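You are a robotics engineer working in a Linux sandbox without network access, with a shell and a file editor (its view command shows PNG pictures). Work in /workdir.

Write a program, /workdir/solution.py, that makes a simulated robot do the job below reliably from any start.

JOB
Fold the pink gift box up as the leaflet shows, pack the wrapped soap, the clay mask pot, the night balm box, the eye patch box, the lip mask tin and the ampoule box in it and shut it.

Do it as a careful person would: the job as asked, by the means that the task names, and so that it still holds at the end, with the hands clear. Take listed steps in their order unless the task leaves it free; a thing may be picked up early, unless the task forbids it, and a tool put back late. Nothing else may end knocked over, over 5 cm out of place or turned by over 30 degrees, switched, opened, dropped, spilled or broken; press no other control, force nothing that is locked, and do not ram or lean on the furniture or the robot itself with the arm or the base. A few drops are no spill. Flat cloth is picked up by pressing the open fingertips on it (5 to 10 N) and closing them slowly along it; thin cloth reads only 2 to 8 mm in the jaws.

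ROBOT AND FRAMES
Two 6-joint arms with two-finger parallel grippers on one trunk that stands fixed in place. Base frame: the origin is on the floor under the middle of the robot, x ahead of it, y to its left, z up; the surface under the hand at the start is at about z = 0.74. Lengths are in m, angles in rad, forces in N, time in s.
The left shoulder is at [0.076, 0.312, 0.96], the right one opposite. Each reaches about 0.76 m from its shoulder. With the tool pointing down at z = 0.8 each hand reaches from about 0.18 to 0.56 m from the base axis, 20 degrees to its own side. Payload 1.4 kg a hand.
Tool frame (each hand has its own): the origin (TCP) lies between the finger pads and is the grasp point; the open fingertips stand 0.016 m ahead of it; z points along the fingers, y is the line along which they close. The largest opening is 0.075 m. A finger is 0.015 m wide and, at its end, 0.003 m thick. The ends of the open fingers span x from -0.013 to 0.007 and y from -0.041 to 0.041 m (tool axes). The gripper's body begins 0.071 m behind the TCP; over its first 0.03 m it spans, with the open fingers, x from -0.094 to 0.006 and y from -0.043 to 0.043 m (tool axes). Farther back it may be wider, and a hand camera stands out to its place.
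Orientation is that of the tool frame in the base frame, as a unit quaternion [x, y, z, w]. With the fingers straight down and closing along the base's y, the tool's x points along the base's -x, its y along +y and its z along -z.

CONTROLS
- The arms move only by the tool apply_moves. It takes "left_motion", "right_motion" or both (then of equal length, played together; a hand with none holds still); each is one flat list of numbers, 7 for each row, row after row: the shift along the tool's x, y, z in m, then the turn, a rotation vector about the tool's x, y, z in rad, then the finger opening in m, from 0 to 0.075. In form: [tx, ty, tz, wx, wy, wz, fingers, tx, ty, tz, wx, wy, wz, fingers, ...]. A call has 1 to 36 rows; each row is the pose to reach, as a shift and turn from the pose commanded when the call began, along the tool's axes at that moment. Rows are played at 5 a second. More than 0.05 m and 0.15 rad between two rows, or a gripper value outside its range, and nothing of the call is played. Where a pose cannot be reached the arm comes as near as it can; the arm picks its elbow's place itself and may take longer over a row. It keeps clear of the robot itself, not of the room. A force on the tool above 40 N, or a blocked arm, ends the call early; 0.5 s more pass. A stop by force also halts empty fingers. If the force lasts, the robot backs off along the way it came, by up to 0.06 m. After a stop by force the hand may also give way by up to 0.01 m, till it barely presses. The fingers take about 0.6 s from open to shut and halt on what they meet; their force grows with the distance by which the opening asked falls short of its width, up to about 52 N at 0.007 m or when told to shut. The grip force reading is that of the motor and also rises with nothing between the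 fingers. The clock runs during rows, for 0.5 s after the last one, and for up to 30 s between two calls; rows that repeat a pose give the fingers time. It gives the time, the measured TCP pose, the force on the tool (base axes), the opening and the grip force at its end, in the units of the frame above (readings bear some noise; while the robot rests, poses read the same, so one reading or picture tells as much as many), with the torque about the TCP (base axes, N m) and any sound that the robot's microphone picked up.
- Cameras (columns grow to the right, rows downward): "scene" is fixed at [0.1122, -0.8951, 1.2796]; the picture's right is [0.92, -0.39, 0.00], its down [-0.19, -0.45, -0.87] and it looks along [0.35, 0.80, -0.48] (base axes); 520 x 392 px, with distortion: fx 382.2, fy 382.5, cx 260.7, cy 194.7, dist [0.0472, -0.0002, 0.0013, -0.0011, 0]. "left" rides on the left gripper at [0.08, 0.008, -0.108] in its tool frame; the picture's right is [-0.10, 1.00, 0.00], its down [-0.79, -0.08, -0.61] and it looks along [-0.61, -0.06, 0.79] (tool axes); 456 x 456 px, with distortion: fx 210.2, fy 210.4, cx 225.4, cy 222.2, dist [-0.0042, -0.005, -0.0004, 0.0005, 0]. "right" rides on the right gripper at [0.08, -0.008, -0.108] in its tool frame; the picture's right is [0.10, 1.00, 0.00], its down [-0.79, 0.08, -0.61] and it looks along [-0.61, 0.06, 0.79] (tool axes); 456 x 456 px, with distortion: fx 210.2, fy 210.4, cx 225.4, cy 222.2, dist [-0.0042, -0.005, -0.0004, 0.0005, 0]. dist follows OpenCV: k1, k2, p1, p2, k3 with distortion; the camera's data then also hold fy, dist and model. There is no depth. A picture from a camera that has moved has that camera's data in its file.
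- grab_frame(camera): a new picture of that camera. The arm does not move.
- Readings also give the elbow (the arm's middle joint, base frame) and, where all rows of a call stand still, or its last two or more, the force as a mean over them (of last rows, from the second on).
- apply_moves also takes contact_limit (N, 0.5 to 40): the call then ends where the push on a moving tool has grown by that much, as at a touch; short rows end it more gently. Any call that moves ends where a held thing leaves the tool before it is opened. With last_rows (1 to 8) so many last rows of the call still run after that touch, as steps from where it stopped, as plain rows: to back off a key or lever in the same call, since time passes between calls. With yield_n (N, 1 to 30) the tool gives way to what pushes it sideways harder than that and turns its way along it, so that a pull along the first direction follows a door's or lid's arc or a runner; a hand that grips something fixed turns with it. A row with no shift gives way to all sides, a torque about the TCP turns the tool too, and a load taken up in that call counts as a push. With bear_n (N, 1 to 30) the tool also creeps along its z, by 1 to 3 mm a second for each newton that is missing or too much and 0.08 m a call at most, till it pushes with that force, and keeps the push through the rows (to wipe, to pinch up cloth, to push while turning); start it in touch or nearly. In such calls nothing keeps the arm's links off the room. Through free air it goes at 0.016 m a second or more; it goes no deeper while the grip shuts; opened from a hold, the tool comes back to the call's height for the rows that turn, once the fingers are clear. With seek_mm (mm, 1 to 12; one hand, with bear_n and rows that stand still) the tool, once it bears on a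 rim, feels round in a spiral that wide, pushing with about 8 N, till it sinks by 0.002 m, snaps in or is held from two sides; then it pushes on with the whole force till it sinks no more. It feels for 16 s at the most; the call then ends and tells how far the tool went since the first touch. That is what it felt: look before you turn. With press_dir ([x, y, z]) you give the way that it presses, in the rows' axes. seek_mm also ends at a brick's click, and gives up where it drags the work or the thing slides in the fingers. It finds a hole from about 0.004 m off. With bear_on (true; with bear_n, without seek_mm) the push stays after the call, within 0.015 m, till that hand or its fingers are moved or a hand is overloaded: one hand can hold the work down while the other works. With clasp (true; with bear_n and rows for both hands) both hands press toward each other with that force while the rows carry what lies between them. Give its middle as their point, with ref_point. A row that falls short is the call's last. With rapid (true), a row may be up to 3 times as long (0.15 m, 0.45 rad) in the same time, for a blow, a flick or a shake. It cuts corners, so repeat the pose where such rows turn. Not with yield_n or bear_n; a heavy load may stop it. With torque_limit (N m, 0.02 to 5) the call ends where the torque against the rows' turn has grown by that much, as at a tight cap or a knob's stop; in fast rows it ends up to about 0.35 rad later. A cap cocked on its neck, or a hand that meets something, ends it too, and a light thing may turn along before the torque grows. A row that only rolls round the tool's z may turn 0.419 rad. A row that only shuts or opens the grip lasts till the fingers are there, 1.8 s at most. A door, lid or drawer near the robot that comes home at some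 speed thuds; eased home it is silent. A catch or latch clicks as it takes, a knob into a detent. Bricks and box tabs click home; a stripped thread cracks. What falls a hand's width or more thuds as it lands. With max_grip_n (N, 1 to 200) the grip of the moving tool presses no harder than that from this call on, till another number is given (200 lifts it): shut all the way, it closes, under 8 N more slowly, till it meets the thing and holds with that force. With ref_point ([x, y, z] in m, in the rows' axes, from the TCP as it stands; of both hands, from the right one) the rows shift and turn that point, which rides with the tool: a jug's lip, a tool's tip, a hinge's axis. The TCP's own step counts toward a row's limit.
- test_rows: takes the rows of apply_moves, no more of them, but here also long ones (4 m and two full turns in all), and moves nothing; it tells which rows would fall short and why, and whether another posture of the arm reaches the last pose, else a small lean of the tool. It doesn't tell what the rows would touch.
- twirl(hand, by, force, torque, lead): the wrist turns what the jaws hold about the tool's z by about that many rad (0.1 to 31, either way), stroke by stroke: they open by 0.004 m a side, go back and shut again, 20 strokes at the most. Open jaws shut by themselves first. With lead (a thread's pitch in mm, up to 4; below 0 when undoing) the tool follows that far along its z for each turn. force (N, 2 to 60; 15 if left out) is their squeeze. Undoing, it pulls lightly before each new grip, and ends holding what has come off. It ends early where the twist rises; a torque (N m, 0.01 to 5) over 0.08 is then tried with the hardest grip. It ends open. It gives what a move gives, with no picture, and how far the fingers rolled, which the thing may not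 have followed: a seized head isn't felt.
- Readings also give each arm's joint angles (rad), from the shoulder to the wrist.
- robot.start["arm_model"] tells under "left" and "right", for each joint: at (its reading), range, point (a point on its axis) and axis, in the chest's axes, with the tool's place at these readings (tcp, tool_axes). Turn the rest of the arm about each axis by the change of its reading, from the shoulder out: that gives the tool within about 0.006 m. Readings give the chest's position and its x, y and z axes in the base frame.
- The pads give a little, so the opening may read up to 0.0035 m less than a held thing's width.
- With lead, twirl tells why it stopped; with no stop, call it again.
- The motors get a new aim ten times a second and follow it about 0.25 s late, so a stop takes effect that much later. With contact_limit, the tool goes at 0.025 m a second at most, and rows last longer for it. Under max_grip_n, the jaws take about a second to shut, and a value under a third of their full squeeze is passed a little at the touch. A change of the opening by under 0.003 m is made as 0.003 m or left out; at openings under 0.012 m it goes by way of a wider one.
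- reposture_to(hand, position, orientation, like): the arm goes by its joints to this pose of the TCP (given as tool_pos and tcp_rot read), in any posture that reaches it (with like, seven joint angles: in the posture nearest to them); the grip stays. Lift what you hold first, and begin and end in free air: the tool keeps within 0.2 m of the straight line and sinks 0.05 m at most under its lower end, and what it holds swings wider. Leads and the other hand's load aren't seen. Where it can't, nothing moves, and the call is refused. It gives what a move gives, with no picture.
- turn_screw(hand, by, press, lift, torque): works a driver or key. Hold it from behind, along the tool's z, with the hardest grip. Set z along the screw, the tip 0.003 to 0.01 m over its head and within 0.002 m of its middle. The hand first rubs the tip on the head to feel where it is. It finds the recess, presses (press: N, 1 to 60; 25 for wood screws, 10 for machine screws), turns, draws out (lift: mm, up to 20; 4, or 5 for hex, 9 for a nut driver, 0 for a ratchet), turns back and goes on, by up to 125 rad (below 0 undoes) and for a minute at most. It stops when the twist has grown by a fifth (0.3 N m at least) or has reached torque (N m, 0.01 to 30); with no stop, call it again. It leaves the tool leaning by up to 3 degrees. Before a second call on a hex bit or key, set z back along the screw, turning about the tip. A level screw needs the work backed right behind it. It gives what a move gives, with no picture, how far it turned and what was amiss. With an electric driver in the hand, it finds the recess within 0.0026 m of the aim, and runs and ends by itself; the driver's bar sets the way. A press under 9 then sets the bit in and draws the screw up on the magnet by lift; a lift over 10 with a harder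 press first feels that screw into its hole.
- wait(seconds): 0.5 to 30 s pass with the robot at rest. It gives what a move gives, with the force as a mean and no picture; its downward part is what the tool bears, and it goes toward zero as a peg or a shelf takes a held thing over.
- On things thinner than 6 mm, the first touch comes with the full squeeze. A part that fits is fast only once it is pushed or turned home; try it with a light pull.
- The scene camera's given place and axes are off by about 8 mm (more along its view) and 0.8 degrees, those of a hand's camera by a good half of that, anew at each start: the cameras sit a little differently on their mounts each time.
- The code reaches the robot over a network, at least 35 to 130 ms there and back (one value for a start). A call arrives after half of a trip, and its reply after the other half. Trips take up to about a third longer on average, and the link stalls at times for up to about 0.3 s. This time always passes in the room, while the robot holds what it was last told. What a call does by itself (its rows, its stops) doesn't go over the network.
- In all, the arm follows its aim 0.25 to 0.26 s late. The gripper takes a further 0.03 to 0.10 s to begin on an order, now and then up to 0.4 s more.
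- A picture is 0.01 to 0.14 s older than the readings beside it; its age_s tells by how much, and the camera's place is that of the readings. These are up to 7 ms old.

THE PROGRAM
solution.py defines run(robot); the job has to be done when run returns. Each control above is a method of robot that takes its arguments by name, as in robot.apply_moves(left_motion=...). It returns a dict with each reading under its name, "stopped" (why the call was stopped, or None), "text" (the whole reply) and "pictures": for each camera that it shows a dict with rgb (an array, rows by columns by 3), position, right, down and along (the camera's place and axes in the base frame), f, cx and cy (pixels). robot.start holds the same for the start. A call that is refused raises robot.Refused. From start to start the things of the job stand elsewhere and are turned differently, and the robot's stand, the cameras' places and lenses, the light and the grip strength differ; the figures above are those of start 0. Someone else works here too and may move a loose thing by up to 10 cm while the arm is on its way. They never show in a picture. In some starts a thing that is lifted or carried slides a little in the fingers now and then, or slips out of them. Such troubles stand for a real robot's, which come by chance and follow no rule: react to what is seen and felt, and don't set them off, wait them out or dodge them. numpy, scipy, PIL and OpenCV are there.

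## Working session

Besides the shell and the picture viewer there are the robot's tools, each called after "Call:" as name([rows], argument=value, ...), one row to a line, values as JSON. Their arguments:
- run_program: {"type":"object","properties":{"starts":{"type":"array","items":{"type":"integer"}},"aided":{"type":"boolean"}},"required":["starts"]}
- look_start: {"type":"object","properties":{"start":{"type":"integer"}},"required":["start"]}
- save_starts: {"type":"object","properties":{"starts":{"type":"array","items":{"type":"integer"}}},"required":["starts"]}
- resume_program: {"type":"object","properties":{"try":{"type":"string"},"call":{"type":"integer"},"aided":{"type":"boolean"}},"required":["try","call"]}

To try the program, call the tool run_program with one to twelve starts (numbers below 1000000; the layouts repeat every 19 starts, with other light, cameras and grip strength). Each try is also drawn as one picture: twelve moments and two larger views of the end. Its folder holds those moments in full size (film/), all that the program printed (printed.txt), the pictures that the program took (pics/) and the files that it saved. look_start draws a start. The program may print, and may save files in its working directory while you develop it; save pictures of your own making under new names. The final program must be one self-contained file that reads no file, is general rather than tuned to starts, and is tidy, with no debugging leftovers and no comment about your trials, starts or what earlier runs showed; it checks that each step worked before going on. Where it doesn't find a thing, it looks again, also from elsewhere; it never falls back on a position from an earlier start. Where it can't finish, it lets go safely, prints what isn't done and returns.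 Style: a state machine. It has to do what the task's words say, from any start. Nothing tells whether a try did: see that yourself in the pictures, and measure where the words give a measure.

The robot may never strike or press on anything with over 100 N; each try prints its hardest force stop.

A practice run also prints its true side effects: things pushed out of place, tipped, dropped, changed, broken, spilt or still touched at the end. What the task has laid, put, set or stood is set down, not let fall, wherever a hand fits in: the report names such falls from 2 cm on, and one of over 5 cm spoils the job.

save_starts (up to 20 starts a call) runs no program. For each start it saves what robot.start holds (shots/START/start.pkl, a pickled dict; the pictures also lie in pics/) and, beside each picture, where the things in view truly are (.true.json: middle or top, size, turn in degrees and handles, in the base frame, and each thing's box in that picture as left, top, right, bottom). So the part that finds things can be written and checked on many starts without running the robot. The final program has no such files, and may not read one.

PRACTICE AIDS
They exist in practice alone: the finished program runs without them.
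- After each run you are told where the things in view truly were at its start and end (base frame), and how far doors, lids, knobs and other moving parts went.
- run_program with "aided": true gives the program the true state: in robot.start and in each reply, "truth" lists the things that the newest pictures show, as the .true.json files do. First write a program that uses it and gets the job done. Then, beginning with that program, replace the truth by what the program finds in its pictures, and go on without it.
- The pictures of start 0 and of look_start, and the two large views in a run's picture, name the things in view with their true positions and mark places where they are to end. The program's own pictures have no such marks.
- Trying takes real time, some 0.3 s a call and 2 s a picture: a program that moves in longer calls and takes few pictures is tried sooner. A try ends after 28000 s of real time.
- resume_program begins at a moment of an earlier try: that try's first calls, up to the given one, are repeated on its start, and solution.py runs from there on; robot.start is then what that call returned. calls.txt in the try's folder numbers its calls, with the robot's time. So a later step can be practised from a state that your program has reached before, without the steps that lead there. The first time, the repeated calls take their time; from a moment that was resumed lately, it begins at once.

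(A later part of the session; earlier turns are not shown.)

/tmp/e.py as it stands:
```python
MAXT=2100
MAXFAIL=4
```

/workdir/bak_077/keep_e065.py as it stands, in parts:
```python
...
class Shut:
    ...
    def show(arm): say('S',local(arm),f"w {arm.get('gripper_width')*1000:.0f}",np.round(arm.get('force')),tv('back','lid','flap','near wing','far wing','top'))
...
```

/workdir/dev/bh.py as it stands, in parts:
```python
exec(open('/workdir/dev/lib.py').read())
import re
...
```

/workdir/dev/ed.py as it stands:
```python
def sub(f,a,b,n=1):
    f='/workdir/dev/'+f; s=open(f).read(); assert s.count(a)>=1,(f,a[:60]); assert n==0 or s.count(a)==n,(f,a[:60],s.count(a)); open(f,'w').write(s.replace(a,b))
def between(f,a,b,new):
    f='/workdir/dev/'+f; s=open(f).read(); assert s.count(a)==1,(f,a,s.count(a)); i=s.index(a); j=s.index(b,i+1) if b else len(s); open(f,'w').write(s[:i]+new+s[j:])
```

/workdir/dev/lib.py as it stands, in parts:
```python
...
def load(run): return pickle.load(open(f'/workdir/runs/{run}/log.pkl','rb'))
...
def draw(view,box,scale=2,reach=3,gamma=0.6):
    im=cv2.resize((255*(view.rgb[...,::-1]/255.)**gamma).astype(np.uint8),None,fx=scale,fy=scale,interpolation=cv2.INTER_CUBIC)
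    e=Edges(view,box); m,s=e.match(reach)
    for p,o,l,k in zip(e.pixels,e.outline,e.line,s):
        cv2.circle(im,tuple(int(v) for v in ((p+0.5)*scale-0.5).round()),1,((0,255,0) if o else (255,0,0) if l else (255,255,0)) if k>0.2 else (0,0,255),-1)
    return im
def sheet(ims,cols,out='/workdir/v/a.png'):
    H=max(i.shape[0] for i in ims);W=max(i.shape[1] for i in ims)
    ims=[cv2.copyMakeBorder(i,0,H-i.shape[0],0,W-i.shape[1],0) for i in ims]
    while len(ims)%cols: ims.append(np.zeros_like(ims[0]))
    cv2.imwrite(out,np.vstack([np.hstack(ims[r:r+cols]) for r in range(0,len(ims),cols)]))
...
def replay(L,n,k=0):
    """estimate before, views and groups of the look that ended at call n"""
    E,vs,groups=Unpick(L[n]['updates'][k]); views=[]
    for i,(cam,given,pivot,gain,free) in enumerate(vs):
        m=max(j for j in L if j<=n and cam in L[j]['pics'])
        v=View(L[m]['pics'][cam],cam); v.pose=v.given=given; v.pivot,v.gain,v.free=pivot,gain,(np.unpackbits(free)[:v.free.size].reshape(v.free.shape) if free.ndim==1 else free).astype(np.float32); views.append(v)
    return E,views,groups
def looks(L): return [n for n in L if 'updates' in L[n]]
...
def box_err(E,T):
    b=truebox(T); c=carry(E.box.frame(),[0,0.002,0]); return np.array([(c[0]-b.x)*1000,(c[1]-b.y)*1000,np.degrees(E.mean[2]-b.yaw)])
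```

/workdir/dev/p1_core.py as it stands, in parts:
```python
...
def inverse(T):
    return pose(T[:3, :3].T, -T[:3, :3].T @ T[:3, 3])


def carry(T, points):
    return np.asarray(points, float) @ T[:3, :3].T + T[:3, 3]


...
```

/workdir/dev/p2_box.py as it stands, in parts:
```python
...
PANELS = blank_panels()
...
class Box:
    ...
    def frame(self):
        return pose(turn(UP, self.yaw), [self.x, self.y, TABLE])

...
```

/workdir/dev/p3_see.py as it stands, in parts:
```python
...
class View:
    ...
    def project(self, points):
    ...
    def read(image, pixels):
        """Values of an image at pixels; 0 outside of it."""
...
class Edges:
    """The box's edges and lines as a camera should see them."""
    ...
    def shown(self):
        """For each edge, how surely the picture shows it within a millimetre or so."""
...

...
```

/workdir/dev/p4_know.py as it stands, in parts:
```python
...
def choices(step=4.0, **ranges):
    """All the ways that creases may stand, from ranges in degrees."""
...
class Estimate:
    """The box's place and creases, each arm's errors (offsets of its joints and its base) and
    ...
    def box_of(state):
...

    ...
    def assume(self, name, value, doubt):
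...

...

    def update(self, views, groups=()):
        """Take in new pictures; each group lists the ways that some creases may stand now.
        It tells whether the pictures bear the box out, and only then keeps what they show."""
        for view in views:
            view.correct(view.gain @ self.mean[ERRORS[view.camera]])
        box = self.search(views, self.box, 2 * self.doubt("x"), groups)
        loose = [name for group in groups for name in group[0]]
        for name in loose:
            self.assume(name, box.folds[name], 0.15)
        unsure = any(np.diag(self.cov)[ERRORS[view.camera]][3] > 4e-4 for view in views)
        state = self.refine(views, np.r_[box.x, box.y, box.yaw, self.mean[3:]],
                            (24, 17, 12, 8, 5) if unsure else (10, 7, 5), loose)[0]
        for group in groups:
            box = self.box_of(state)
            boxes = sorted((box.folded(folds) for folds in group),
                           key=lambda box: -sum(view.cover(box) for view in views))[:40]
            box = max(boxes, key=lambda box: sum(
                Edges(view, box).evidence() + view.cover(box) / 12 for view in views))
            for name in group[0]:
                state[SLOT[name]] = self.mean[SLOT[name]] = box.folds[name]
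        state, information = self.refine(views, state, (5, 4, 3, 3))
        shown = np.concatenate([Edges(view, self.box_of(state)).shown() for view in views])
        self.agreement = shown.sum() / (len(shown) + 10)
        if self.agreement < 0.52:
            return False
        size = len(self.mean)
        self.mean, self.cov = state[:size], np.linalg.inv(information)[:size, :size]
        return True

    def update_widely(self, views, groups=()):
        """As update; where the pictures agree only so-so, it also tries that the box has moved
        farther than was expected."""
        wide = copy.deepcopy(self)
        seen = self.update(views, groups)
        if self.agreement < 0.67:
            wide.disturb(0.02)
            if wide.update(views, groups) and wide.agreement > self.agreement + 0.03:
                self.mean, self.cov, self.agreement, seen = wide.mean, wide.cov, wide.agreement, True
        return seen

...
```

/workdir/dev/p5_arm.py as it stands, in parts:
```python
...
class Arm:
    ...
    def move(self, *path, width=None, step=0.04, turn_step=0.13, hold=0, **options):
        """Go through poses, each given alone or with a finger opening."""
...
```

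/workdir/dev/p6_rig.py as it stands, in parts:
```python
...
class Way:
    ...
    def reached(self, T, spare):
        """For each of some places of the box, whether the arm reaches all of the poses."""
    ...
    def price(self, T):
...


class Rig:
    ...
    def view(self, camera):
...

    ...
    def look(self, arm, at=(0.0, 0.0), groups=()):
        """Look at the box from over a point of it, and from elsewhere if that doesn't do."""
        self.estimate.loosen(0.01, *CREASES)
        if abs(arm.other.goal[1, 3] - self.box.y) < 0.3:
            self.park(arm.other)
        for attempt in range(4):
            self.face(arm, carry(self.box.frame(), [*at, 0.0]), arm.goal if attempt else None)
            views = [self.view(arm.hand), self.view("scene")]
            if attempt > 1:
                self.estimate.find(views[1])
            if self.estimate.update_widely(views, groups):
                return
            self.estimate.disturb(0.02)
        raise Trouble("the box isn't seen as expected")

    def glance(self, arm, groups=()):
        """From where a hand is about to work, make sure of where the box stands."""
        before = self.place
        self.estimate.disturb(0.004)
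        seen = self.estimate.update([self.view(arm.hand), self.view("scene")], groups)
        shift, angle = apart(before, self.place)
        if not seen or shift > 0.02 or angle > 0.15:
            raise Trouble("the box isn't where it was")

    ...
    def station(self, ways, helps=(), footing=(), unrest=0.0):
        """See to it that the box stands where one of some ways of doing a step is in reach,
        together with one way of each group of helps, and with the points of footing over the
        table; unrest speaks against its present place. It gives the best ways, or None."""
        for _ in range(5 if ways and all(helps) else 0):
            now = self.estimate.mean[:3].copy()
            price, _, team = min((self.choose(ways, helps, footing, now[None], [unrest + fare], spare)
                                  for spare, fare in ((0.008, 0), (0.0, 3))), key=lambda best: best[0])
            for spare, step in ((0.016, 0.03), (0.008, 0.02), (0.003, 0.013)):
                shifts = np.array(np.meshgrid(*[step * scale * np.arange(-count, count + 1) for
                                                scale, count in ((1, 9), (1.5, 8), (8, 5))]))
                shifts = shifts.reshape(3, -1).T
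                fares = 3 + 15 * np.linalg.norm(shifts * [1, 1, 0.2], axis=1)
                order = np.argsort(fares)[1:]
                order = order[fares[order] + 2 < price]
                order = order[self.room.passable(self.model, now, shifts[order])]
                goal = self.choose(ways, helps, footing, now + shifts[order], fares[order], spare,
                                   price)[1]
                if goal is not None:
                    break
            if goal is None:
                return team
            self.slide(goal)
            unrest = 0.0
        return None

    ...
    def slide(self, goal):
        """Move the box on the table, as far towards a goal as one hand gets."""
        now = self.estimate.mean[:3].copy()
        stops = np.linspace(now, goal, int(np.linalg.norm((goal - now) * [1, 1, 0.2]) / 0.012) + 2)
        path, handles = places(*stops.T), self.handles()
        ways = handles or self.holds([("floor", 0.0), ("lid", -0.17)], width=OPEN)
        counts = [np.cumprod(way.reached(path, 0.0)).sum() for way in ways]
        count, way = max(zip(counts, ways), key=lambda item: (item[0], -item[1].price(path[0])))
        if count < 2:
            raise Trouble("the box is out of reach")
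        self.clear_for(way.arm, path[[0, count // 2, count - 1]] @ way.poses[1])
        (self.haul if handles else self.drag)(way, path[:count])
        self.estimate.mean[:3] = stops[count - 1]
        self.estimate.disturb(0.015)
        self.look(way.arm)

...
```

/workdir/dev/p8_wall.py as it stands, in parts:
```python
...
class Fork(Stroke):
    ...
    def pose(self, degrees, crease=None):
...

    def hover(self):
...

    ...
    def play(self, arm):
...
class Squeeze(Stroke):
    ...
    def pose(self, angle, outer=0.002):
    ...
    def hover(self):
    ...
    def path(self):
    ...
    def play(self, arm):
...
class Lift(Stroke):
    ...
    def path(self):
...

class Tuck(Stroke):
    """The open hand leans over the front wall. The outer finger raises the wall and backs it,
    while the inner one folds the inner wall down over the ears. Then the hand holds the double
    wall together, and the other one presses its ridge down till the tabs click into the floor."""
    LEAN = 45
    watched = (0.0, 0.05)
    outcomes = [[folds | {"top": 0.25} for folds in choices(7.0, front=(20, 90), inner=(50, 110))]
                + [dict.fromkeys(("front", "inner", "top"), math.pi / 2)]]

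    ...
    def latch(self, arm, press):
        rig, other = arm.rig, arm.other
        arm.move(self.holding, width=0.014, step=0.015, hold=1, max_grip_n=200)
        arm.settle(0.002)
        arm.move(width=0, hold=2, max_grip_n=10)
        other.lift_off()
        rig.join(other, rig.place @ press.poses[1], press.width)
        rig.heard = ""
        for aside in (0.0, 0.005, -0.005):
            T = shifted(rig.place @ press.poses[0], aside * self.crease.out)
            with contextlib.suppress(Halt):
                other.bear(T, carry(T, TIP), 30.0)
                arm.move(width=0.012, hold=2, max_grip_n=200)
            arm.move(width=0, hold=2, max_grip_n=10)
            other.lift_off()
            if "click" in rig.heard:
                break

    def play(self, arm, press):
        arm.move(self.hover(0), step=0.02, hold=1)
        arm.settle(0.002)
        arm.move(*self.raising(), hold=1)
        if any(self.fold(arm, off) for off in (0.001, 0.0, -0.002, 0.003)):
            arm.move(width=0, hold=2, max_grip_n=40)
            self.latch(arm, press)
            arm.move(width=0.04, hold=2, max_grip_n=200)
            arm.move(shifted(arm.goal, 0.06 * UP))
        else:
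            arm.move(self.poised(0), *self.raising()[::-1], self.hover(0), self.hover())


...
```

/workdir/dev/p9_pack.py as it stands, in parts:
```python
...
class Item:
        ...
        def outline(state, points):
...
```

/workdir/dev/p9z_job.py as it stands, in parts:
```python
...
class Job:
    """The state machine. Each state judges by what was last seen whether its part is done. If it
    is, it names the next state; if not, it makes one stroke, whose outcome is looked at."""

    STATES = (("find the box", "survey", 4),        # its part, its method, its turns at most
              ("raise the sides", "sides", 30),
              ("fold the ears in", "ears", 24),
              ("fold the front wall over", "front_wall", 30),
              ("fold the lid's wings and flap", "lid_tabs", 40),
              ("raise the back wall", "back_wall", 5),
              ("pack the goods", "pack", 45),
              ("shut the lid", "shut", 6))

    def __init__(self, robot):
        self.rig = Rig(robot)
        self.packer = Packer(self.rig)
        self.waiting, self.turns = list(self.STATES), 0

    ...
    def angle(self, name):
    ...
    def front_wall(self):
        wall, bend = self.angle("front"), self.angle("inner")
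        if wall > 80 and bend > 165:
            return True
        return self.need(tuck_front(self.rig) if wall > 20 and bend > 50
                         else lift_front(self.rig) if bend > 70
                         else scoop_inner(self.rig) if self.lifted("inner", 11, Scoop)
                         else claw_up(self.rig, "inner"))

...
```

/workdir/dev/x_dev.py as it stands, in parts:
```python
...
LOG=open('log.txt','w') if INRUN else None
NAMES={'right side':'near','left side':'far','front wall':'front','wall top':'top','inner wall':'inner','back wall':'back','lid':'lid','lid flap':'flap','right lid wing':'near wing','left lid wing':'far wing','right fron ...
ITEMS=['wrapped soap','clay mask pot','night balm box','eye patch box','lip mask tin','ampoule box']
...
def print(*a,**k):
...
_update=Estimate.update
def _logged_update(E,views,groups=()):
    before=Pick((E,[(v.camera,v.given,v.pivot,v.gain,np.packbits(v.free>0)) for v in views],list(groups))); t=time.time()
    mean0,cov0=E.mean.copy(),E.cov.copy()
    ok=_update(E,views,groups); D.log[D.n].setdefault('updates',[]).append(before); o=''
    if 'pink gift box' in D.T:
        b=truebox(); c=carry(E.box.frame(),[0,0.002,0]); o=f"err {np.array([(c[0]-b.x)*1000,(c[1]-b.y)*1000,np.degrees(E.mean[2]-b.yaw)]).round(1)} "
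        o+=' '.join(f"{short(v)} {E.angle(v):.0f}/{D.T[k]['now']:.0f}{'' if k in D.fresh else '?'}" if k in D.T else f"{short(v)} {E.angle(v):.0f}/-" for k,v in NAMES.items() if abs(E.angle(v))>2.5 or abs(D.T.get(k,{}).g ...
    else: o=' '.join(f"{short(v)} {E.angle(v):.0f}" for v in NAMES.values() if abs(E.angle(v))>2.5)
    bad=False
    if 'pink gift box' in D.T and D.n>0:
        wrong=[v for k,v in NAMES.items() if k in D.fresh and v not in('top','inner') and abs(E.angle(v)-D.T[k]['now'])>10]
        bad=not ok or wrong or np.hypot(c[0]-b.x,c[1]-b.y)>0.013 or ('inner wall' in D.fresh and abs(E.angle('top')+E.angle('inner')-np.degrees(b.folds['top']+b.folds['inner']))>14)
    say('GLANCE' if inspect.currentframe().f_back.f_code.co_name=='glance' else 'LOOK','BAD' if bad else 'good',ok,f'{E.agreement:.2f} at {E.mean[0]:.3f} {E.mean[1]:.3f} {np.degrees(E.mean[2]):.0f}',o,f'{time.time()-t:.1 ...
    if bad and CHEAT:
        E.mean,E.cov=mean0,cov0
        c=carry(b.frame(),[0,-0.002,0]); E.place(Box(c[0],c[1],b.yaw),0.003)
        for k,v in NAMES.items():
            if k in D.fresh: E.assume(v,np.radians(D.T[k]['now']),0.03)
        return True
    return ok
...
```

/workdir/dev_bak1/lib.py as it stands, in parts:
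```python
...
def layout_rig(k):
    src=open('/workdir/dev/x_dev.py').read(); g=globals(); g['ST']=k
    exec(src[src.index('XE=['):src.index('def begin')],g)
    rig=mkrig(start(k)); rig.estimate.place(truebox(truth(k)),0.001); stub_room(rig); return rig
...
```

```bash
cd /workdir; cat > /tmp/ed1.py <<'EOF'
exec(open('/workdir/dev/ed.py').read())
sub('p8_wall.py','''    def play(self, arm, press):
        arm.move(self.hover(0), step=0.02, hold=1)''','''    def play(self, arm, press):
        arm.rig.heard = ""
        arm.move(self.hover(0), step=0.02, hold=1)''')
sub('p8_wall.py','''        rig.heard = ""
        for aside in (0.0, 0.005, -0.005):''','''        for aside in (0.0, 0.005, -0.005):''')
sub('p8_wall.py','''            if "click" in rig.heard:
                break
''','''            if latched(rig):
                break
''')
sub('p8_wall.py','''class Tuck(Stroke):''','''def latched(rig):
    """Whether both of the inner wall's tabs were heard to click home."""
    return rig.heard.count("click") > 1


class Tuck(Stroke):''')
sub('p9z_job.py','''        if wall > 80 and bend > 165:
            return True
''','''        if wall > 80 and (bend > 165 or latched(self.rig)):
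            for name in ("top", "inner"):
                self.rig.estimate.assume(name, math.pi / 2, 0.03)
            return True
''')
sub('p6_rig.py','''        counts = [np.cumprod(way.reached(path, 0.0)).sum() for way in ways]
        count, way = max(zip(counts, ways), key=lambda item: (item[0], -item[1].price(path[0])))
''','''        counts = [np.cumprod(way.reached(path, 0.0)).sum() for way in ways]
        count, way = max(zip(counts, ways), key=lambda item: (item[0], -item[1].price(path[0])),
                         default=(0, None))
''')
sub('p6_rig.py','''            for spare, step in ((0.016, 0.03), (0.008, 0.02), (0.003, 0.013)):
''','''            if fixed:
                return team
            for spare, step in ((0.016, 0.03), (0.008, 0.02), (0.003, 0.013)):
''') if 0 else None
EOF
python3 /tmp/ed1.py; cat > /tmp/ag.py <<'EOF'
exec(open('/workdir/dev/lib.py').read())
names=list(PANELS)
def parts(view,box):
    e=Edges(view,box); s=e.shown(); o=e.owner[~e.line]; out=e.outline[~e.line]
    pix=e.pixels[~e.line]; nrm=e.normals[~e.line]; pts=e.points[~e.line]
    # does the sight line past the edge go through the goods' room
    loc=inverse(box.frame()); c=carry(loc,view.pose[:3,3]); P=carry(loc,pts)
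    d=P-c; d/=np.linalg.norm(d,axis=1)[:,None]
    lo=np.array([-0.088,-0.06,0.0]); hi=np.array([0.088,0.06,0.04])
    t0=(lo-c)/d; t1=(hi-c)/d; tn=np.minimum(t0,t1).max(1); tf=np.maximum(t0,t1).min(1)
    dist=np.linalg.norm(P-c,axis=1)
    thru=(tn<tf)
    return s,out,thru
for k in eval(sys.argv[1]):
    L=load(f'077_start{k}')
    for n in looks(L):
        if L[n]['tag'] not in('pack','shut'): continue
        E,views,groups=replay(L,n); E0=copy.deepcopy(E)
        import types
        store={}
        ref=Estimate.refine
        def refine(self,*a,**kw):
            r=ref(self,*a,**kw); store['s']=r[0]; return r
        Estimate.refine=refine
        ok=E.update(views,groups); Estimate.refine=ref
        box=Estimate.box_of(store['s']); E.mean=store['s'][:len(E.mean)]
        S,O,TH=[np.concatenate(x) for x in zip(*[parts(v,box) for v in views])]
        f=lambda m: S[m].sum()/(m.sum()+10)
        print(k,n,L[n]['tag'],'%.2f'%E.agreement,'out %.2f (%d)'%(f(O),O.sum()),'fold %.2f (%d)'%(f(~O&~TH),(~O&~TH).sum()),'thru %.2f (%d)'%(f(~O&TH),(~O&TH).sum()),'new %.2f'%f(O|~TH),box_err(E,L[n]['T']).round(0),'b%.0f/%.0f l%.0f/%.0f'%(E.angle('back'),L[n]['T']['back wall']['now'],E.angle('lid'),L[n]['T']['lid']['now']),flush=True)
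EOF
(timeout 500 python3 /tmp/ag.py "[2,8,0]" > /tmp/a1.txt 2>&1 &); timeout 500 python3 /tmp/ag.py "[3,11,5]" > /tmp/a2.txt 2>&1; sleep 5; cat /tmp/a1.txt /tmp/a2.txt | cut -c1-140
```

```text
2 717 pack 0.61 out 0.59 (198) fold 0.75 (168) thru 0.46 (202) new 0.68 [ 4.  8. -0.] b26/26 l-1/-1
2 735 pack 0.66 out 0.64 (231) fold 0.68 (267) thru 0.61 (208) new 0.67 [ 0.  7. -0.] b25/25 l-1/-1
2 745 pack 0.60 out 0.62 (197) fold 0.46 (151) thru 0.63 (210) new 0.57 [-0.  7. -0.] b25/25 l-1/-1
2 763 pack 0.55 out 0.53 (192) fold 0.60 (52) thru 0.49 (152) new 0.57 [ 1.  6. -1.] b25/25 l-1/-1
2 779 pack 0.55 out 0.52 (179) fold 0.47 (158) thru 0.58 (189) new 0.51 [-0.  6.  0.] b25/25 l-1/-1
2 797 pack 0.51 out 0.52 (172) fold 0.32 (35) thru 0.50 (271) new 0.50 [-1.  8.  0.] b25/25 l-1/-1
2 811 pack 0.64 out 0.69 (233) fold 0.38 (114) thru 0.67 (283) new 0.60 [3. 9. 1.] b25/25 l-3/-1
2 827 pack 0.58 out 0.58 (176) fold 0.71 (125) thru 0.45 (214) new 0.65 [5. 4. 0.] b25/25 l-3/-1
2 845 pack 0.55 out 0.63 (202) fold 0.48 (201) thru 0.49 (209) new 0.57 [ 3.  5. -0.] b25/25 l-3/-1
2 861 shut 0.62 out 0.59 (229) fold 0.74 (184) thru 0.49 (224) new 0.68 [2. 5. 0.] b25/25 l-3/-1
2 865 shut 0.57 out 0.58 (218) fold 0.67 (151) thru 0.40 (169) new 0.63 [ 3.  6. -0.] b26/25 l-3/-1
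2 878 shut 0.66 out 0.72 (172) fold 0.40 (34) thru 0.55 (112) new 0.69 [-1.  7. -0.] b89/90 l65/64
2 883 shut 0.68 out 0.71 (180) fold 0.57 (37) thru 0.57 (124) new 0.71 [-1.  6. -0.] b90/90 l64/63
2 908 shut 0.77 out 0.73 (229) fold 0.65 (40) thru 0.78 (111) new 0.74 [ 3. 10. -0.] b89/90 l90/93
8 830 pack 0.68 out 0.68 (209) fold 0.57 (138) thru 0.69 (234) new 0.66 [ 5.  2. -0.] b24/25 l-1/-1
8 868 pack 0.66 out 0.72 (226) fold 0.38 (122) thru 0.70 (270) new 0.62 [ 3.  3. -0.] b24/24 l-1/-1
8 888 pack 0.64 out 0.65 (208) fold 0.71 (123) thru 0.54 (220) new 0.69 [3. 1. 0.] b24/24 l-1/-1
8 922 pack 0.56 out 0.62 (167) fold 0.47 (82) thru 0.50 (271) new 0.59 [ 0. -3.  0.] b24/24 l-1/-1
8 964 pack 0.58 out 0.61 (208) fold 0.37 (53) thru 0.56 (297) new 0.58 [ 2.  3. -0.] b24/24 l-1/-1
8 980 pack 0.71 out 0.84 (234) fold 0.58 (124) thru 0.62 (293) new 0.77 [ 4.  3. -1.] b25/24 l-3/-1
8 998 pack 0.66 out 0.64 (219) fold 0.73 (168) thru 0.58 (290) new 0.70 [ 3.  0. -0.] b25/24 l-2/-1
8 1018 shut 0.64 out 0.67 (232) fold 0.67 (161) thru 0.57 (293) new 0.69 [ 1. -1. -1.] b25/24 l-2/-1
8 1022 shut 0.63 out 0.58 (297) fold 0.69 (154) thru 0.62 (262) new 0.63 [ 3.  2. -1.] b25/24 l-2/-1
8 1035 shut 0.66 out 0.66 (178) fold 0.54 (103) thru 0.66 (134) new 0.64 [1. 3. 0.] b89/90 l55/63
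8 1039 shut 0.58 out 0.64 (179) fold 0.38 (131) thru 0.61 (168) new 0.54 [6. 3. 0.] b90/90 l54/62
8 1064 shut 0.78 out 0.88 (219) fold 0.53 (99) thru 0.71 (144) new 0.79 [ 2.  4. -0.] b82/83 l56/57
8 1067 shut 0.77 out 0.83 (278) fold 0.53 (192) thru 0.87 (157) new 0.72 [ 1.  2. -0.] b82/83 l57/57
8 1080 shut 0.53 out 0.64 (159) fold 0.35 (148) thru 0.53 (132) new 0.52 [ 7.  5. -1.] b87/88 l58/71
8 1085 shut 0.61 out 0.57 (164) fold 0.65 (146) thru 0.51 (118) new 0.63 [-0.  1.  0.] b88/86 l57/69
8 1108 shut 0.80 out 0.88 (237) fold 0.67 (156) thru 0.70 (156) new 0.81 [ 2.  5. -0.] b82/83 l56/57
8 1111 shut 0.81 out 0.92 (244) fold 0.53 (170) thru 0.85 (133) new 0.78 [ 1.  3. -0.] b82/83 l57/57
8 1123 shut 0.56 out 0.64 (180) fold 0.27 (106) thru 0.60 (154) new 0.52 [ 3.  4. -1.] b88/87 l58/70
8 1127 shut 0.53 out 0.58 (182) fold 0.31 (125) thru 0.59 (161) new 0.48 [ 6.  2. -1.] b88/86 l58/68
8 1151 shut 0.81 out 0.88 (240) fold 0.69 (160) thru 0.72 (173) new 0.82 [ 2.  3. -1.] b83/83 l58/58
8 1166 shut 0.72 out 0.77 (239) fold 0.51 (147) thru 0.74 (203) new 0.69 [ 2.  1. -1.] b83/83 l58/58
8 1169 shut 0.78 out 0.92 (242) fold 0.48 (185) thru 0.82 (135) new 0.75 [0. 2. 0.] b83/83 l58/58
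8 1182 shut 0.48 out 0.50 (225) fold 0.29 (145) thru 0.58 (130) new 0.42 [-1.  8. -0.] b87/88 l58/73
8 1192 shut 0.83 out 0.84 (244) fold 0.81 (120) thru 0.75 (181) new 0.85 [ 2.  3. -0.] b82/83 l59/58
8 1205 shut 0.69 out 0.82 (213) fold 0.51 (125) thru 0.60 (166) new 0.72 [ 2.  2. -0.] b83/83 l58/57
8 1219 shut 0.76 out 0.77 (224) fold 0.63 (91) thru 0.73 (156) new 0.75 [ 3.  3. -0.] b81/83 l60/57
0 771 pack 0.76 out 0.71 (260) fold 0.73 (172) thru 0.77 (304) new 0.73 [-2. -1. -1.] b23/23 l-1/-1
0 806 pack 0.70 out 0.73 (225) fold 0.58 (230) thru 0.72 (263) new 0.67 [ 1.  0. -1.] b23/23 l-1/-1
0 827 pack 0.72 out 0.66 (227) fold 0.64 (197) thru 0.77 (260) new 0.67 [-2. -0. -0.] b23/22 l-1/-1
0 862 pack 0.72 out 0.75 (249) fold 0.64 (265) thru 0.71 (245) new 0.71 [-0. -0. -0.] b23/22 l-1/-1
0 899 pack 0.62 out 0.67 (238) fold 0.66 (241) thru 0.48 (243) new 0.68 [-0.  0. -0.] b23/22 l-1/-1
0 935 pack 0.68 out 0.71 (256) fold 0.68 (294) thru 0.59 (208) new 0.70 [ 1.  0. -0.] b23/22 l-1/-1
0 946 shut 0.71 out 0.79 (276) fold 0.70 (248) thru 0.58 (257) new 0.76 [ 0.  2. -0.] b23/22 l-1/-1
0 960 shut 0.73 out 0.78 (235) fold 0.62 (102) thru 0.65 (159) new 0.75 [-0. -1. -1.] b90/90 l57/56
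0 964 shut 0.58 out 0.58 (235) fold 0.59 (99) thru 0.49 (159) new 0.60 [-2. -2. -2.] b90/90 l56/53
0 988 shut 0.81 out 0.84 (194) fold 0.58 (98) thru 0.84 (104) new 0.77 [ 1.  0. -1.] b87/88 l93/95
3 1124 pack 0.74 out 0.71 (240) fold 0.77 (154) thru 0.69 (232) new 0.75 [-4.  6.  0.] b29/28 l-2/-1
3 1145 pack 0.63 out 0.55 (228) fold 0.65 (158) thru 0.63 (225) new 0.61 [ 2.  7. -1.] b29/27 l-2/-1
3 1165 pack 0.70 out 0.63 (221) fold 0.52 (74) thru 0.77 (278) new 0.62 [-3.  7.  0.] b29/27 l-2/-1
3 1185 pack 0.66 out 0.70 (223) fold 0.65 (93) thru 0.58 (314) new 0.71 [-0.  3.  0.] b29/27 l-2/-1
3 1203 pack 0.62 out 0.62 (231) fold 0.68 (101) thru 0.55 (279) new 0.66 [-0.  6. -0.] b29/27 l-2/-1
3 1221 pack 0.66 out 0.71 (241) fold 0.65 (89) thru 0.58 (327) new 0.71 [ 0.  3. -0.] b29/27 l-2/-1
3 1233 shut 0.52 out 0.57 (235) fold 0.63 (64) thru 0.36 (191) new 0.61 [ 0.  4. -1.] b29/27 l-3/-1
3 1246 shut 0.47 out 0.57 (215) fold 0.06 (43) thru 0.40 (150) new 0.49 [-4.  5. -1.] b90/90 l55/67
3 1258 shut 0.49 out 0.53 (230) fold 0.36 (129) thru 0.49 (217) new 0.48 [ -4. -21.  -0.] b27/26 l90/82
3 1263 shut 0.34 out 0.36 (259) fold 0.31 (136) thru 0.30 (234) new 0.35 [  8. -26.   0.] b69/4 l37/96
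3 1268 shut 0.48 out 0.54 (243) fold 0.31 (312) thru 0.60 (240) new 0.42 [ 7. -6. -0.] b40/20 l25/51
3 1271 shut 0.63 out 0.62 (246) fold 0.61 (328) thru 0.62 (195) new 0.62 [ 0.  5. -0.] b35/20 l30/51
3 1282 shut 0.72 out 0.73 (218) fold 0.59 (254) thru 0.84 (154) new 0.67 [-0.  6. -1.] b32/20 l35/50
3 1286 shut 0.65 out 0.55 (196) fold 0.71 (96) thru 0.67 (73) new 0.62 [ 2. -0. -1.] b32/20 l35/50
3 1299 shut 0.25 out 0.18 (184) fold 0.20 (68) thru 0.32 (154) new 0.19 [ -23. -110.    1.] b89/28 l59/58
3 1309 shut 0.17 out 0.15 (221) fold 0.13 (127) thru 0.23 (110) new 0.15 [-17. -96.   1.] b96/2 l20/89
3 1314 shut 0.34 out 0.21 (209) fold 0.33 (92) thru 0.70 (58) new 0.26 [ -16. -101.   -1.] b86/9 l59/71
3 1317 shut 0.35 out 0.29 (240) fold 0.31 (92) thru 0.41 (196) new 0.31 [  36.  -28. -180.] b83/13 l78/64
3 1320 shut 0.55 out 0.41 (247) fold 0.60 (363) thru 0.61 (116) new 0.53 [ 0.  7. -0.] b22/24 l70/69
3 1334 shut 0.50 out 0.49 (268) fold 0.51 (240) thru 0.47 (250) new 0.51 [ 0.  1. -1.] b21/17 l71/52
3 1337 shut 0.53 out 0.48 (215) fold 0.47 (280) thru 0.66 (132) new 0.49 [-3.  5. -0.] b22/17 l70/52
3 1341 shut 0.36 out 0.44 (258) fold 0.24 (168) thru 0.31 (183) new 0.37 [ 3.  0. -1.] b19/17 l71/52
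3 1350 shut 0.75 out 0.61 (230) fold 0.77 (287) thru 0.80 (203) new 0.71 [ 5.  5. -0.] b14/17 l59/52
3 1361 shut 0.72 out 0.70 (259) fold 0.69 (338) thru 0.76 (159) new 0.70 [-1.  6. -0.] b13/17 l58/51
3 1366 shut 0.63 out 0.68 (255) fold 0.66 (172) thru 0.45 (192) new 0.69 [ 4.  5. -1.] b13/17 l57/51
11 765 pack 0.74 out 0.67 (224) fold 0.84 (228) thru 0.63 (215) new 0.77 [ 2. -0. -0.] b23/19 l-6/-1
11 801 pack 0.75 out 0.70 (189) fold 0.66 (216) thru 0.81 (182) new 0.70 [ 3.  1. -0.] b23/19 l-6/-1
11 832 pack 0.61 out 0.62 (206) fold 0.54 (215) thru 0.61 (182) new 0.59 [ 3.  5. -0.] b23/19 l-6/-1
11 849 pack 0.67 out 0.70 (199) fold 0.58 (202) thru 0.67 (181) new 0.65 [ 3.  2. -0.] b23/20 l-6/-2
11 889 pack 0.68 out 0.65 (195) fold 0.69 (165) thru 0.64 (196) new 0.69 [ 3.  2. -0.] b23/20 l-6/-2
11 927 pack 0.67 out 0.75 (215) fold 0.56 (185) thru 0.63 (212) new 0.68 [2. 2. 0.] b22/20 l-6/-2
11 946 shut 0.69 out 0.75 (267) fold 0.62 (309) thru 0.66 (215) new 0.69 [2. 2. 0.] b23/20 l-6/-2
11 951 shut 0.71 out 0.69 (234) fold 0.75 (250) thru 0.60 (147) new 0.74 [ 3.  3. -0.] b23/20 l-6/-2
11 963 shut 0.56 out 0.59 (163) fold 0.33 (111) thru 0.63 (146) new 0.50 [ 2.  2. -1.] b88/90 l57/63
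11 968 shut 0.59 out 0.67 (164) fold 0.36 (89) thru 0.58 (150) new 0.58 [-1.  2. -1.] b88/90 l56/59
11 991 shut 0.76 out 0.79 (193) fold 0.58 (85) thru 0.74 (129) new 0.75 [ 2.  4. -0.] b81/82 l54/54
11 994 shut 0.79 out 0.86 (252) fold 0.48 (126) thru 0.87 (82) new 0.75 [ 2.  1. -0.] b81/82 l54/54
11 1007 shut 0.53 out 0.62 (174) fold 0.19 (84) thru 0.55 (184) new 0.49 [ 2.  1. -0.] b87/86 l61/69
11 1012 shut 0.51 out 0.63 (175) fold 0.26 (77) thru 0.47 (193) new 0.53 [1. 1. 0.] b87/88 l60/64
11 1022 shut 0.72 out 0.71 (214) fold 0.58 (72) thru 0.71 (132) new 0.70 [2. 5. 0.] b81/82 l54/54
5 735 pack 0.70 out 0.66 (280) fold 0.66 (152) thru 0.70 (205) new 0.68 [-2.  1. -0.] b29/25 l-5/-1
5 752 pack 0.71 out 0.66 (260) fold 0.63 (129) thru 0.75 (270) new 0.67 [-0. -0. -0.] b29/25 l-5/-1
5 769 pack 0.68 out 0.64 (266) fold 0.63 (149) thru 0.68 (208) new 0.66 [-2. -1. -1.] b29/25 l-5/-1
5 788 pack 0.63 out 0.66 (246) fold 0.61 (133) thru 0.56 (270) new 0.66 [-2. -3. -1.] b29/25 l-5/-1
5 822 pack 0.63 out 0.65 (243) fold 0.71 (80) thru 0.53 (224) new 0.69 [-2. -2. -1.] b29/25 l-5/-1
5 841 pack 0.71 out 0.67 (301) fold 0.71 (198) thru 0.69 (275) new 0.70 [-1. -2. -1.] b28/24 l-5/-1
5 854 pack 0.62 out 0.55 (278) fold 0.67 (263) thru 0.61 (196) new 0.62 [-4. -2. -1.] b28/24 l-5/-1
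5 871 shut 0.63 out 0.62 (310) fold 0.75 (195) thru 0.50 (269) new 0.68 [-2. -2. -1.] b27/24 l-5/-1
5 875 shut 0.63 out 0.58 (328) fold 0.59 (139) thru 0.66 (282) new 0.59 [-4. -3. -1.] b27/24 l-5/-1
5 888 shut 0.67 out 0.67 (226) fold 0.57 (121) thru 0.67 (147) new 0.65 [-3. -5. -1.] b89/91 l48/47
5 893 shut 0.59 out 0.46 (206) fold 0.67 (132) thru 0.65 (118) new 0.56 [ -2. -10.  -0.] b88/91 l49/43
5 922 shut 0.83 out 0.72 (232) fold 0.80 (59) thru 0.90 (154) new 0.76 [-3.  2.  0.] b88/88 l95/94
```

```bash
cd /workdir; cat > /tmp/v1.py <<'EOF'
exec(open('/workdir/dev/lib.py').read())
ims=[]
for k,n in eval(sys.argv[1]):
    L=load(f'077_start{k}')
    E,views,groups=replay(L,n); store={}; ref=Estimate.refine
    def refine(self,*a,**kw):
        r=ref(self,*a,**kw); store['s']=r[0]; return r
    Estimate.refine=refine; ok=E.update(views,groups); Estimate.refine=ref
    box=Estimate.box_of(store['s'])
    for v in views:
        im=draw(v,box,2,2)
        if v.camera=='scene':
            c=v.project(carry(box.frame(),[0,-0.05,0.03]))*2; x0=int(np.clip(c[0]-300,0,1040-600)); y0=int(np.clip(c[1]-250,0,784-500)); im=cv2.resize(im[y0:y0+500,x0:x0+600],None,fx=1.5,fy=1.5)
        ims.append(im)
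        s=Edges(v,box).shown(); print(k,n,v.camera,len(s),s.mean())
sheet(ims,2)
EOF
python3 /tmp/v1.py "[(2,797)]"
```

```text
2 797 left 245 0.5879461261690879
2 797 scene 233 0.4517885089688035
```

View /workdir/v/a.png

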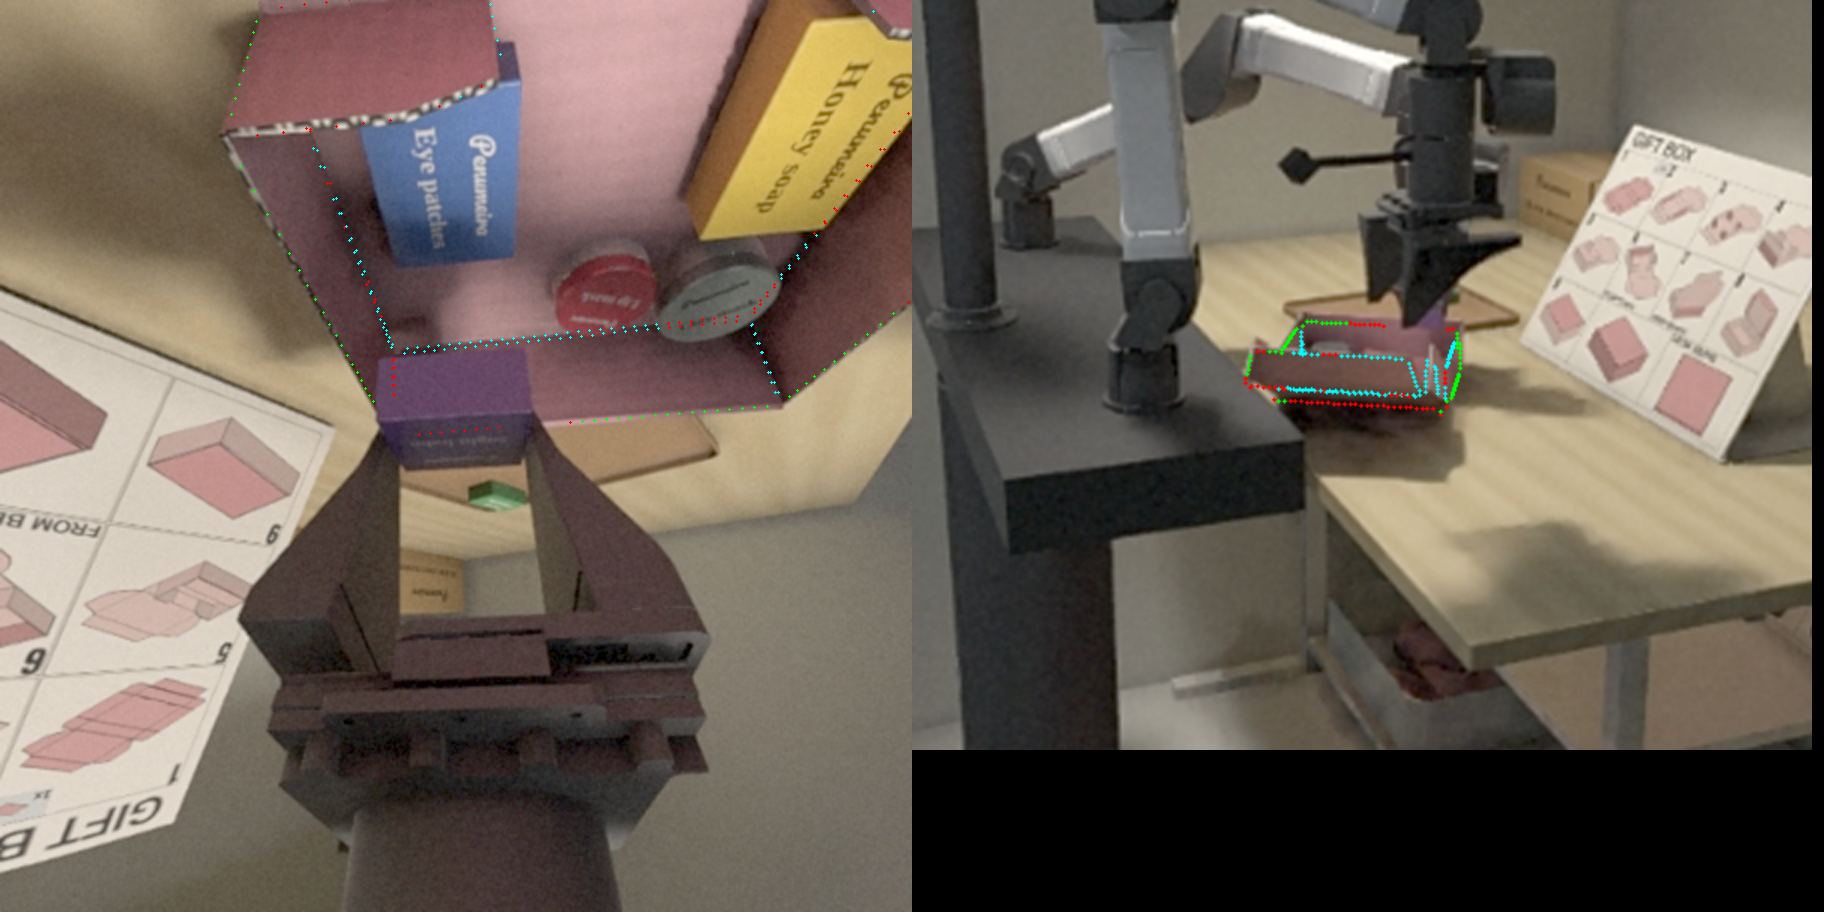

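```bash
cd /workdir; cat > /tmp/ed1.py <<'EOF'
exec(open('/workdir/dev/ed.py').read())
sub('p4_know.py','''    def update(self, views, groups=()):
        """Take in new pictures; each group lists the ways that some creases may stand now.
        It tells whether the pictures bear the box out, and only then keeps what they show."""''','''    def update(self, views, groups=(), least=0.52):
        """Take in new pictures; each group lists the ways that some creases may stand now. It tells
        whether they show at least a share of the box's edges, and only then keeps what they show."""''')
sub('p4_know.py','if self.agreement < 0.52:','if self.agreement < least:')
sub('p4_know.py','''    def update_widely(self, views, groups=()):''','''    def update_widely(self, views, groups, least):''')
sub('p4_know.py','seen = self.update(views, groups)','seen = self.update(views, groups, least)')
sub('p4_know.py','if wide.update(views, groups) and','if wide.update(views, groups, least) and')
sub('p6_rig.py','if self.estimate.update_widely(views, groups):','if self.estimate.update_widely(views, groups, 0.53 - 0.02 * attempt):')
sub('p6_rig.py','self.view("scene")], groups)\n        shift','self.view("scene")], groups, 0.43)\n        shift')
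sub('x_dev.py','def _logged_update(E,views,groups=()):','def _logged_update(E,views,groups=(),least=0.52):')
sub('x_dev.py','ok=_update(E,views,groups);','ok=_update(E,views,groups,least);')
EOF
python3 /tmp/ed1.py; cat > /tmp/g.py <<'EOF'
exec(open('/workdir/dev/lib.py').read())
for k,ns in eval(sys.argv[1]):
    L=load(f'077_start{k}')
    for n in ns:
        E,views,groups=replay(L,n); T=L[n]['T']
        ok=E.update(views,[choices(2.0,lid=(42,78))],0.43)
        print(k,n,ok,'%.2f'%E.agreement,box_err(E,T).round(0),'b%.0f/%.0f l%.0f/%.0f f%.0f/%.0f'%(E.angle('back'),T['back wall']['now'],E.angle('lid'),T['lid']['now'],E.angle('flap'),T['lid flap']['now']),flush=True)
EOF
(python3 /tmp/g.py "[(3,[1246]),(11,[963,968,1007,1012]),(0,[960,964]),(2,[878,883])]" > /tmp/a1.txt 2>&1 &); python3 /tmp/g.py "[(8,[1035,1039,1080,1085,1123,1127,1182]),(5,[888,893])]"; sleep 8; cat /tmp/a1.txt
```

```text
8 1035 True 0.73 [4. 2. 0.] b90/90 l64/63 f30/31
8 1039 True 0.73 [3. 4. 0.] b90/90 l62/62 f31/31
8 1080 True 0.72 [0. 5. 0.] b87/88 l70/71 f26/27
8 1085 True 0.59 [ 4. -1. -1.] b88/86 l67/69 f26/27
8 1123 True 0.70 [ 2.  4. -1.] b88/87 l70/70 f23/27
8 1127 True 0.64 [ 5.  2. -1.] b88/86 l66/68 f21/27
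8 1182 True 0.76 [-1.  4.  0.] b88/88 l73/73 f14/15
5 888 True 0.67 [-3. -5. -1.] b90/91 l48/47 f45/46
5 893 True 0.60 [ -3. -11.  -1.] b89/91 l46/43 f45/62
3 1246 True 0.73 [-4.  5. -1.] b90/90 l67/67 f41/47
11 963 True 0.63 [ 2.  2. -1.] b88/90 l66/63 f33/32
11 968 True 0.69 [ 0.  2. -1.] b88/90 l62/59 f35/32
11 1007 True 0.65 [ 2.  2. -1.] b86/86 l68/69 f23/26
11 1012 True 0.59 [1. 1. 0.] b87/88 l65/64 f27/26
0 960 True 0.73 [-0. -1. -1.] b90/90 l57/56 f46/47
0 964 True 0.69 [-1. -1. -1.] b90/90 l53/53 f46/47
2 878 True 0.66 [-1.  7. -0.] b89/90 l65/64 f38/41
2 883 True 0.67 [-0.  8. -0.] b89/90 l63/63 f40/41
```

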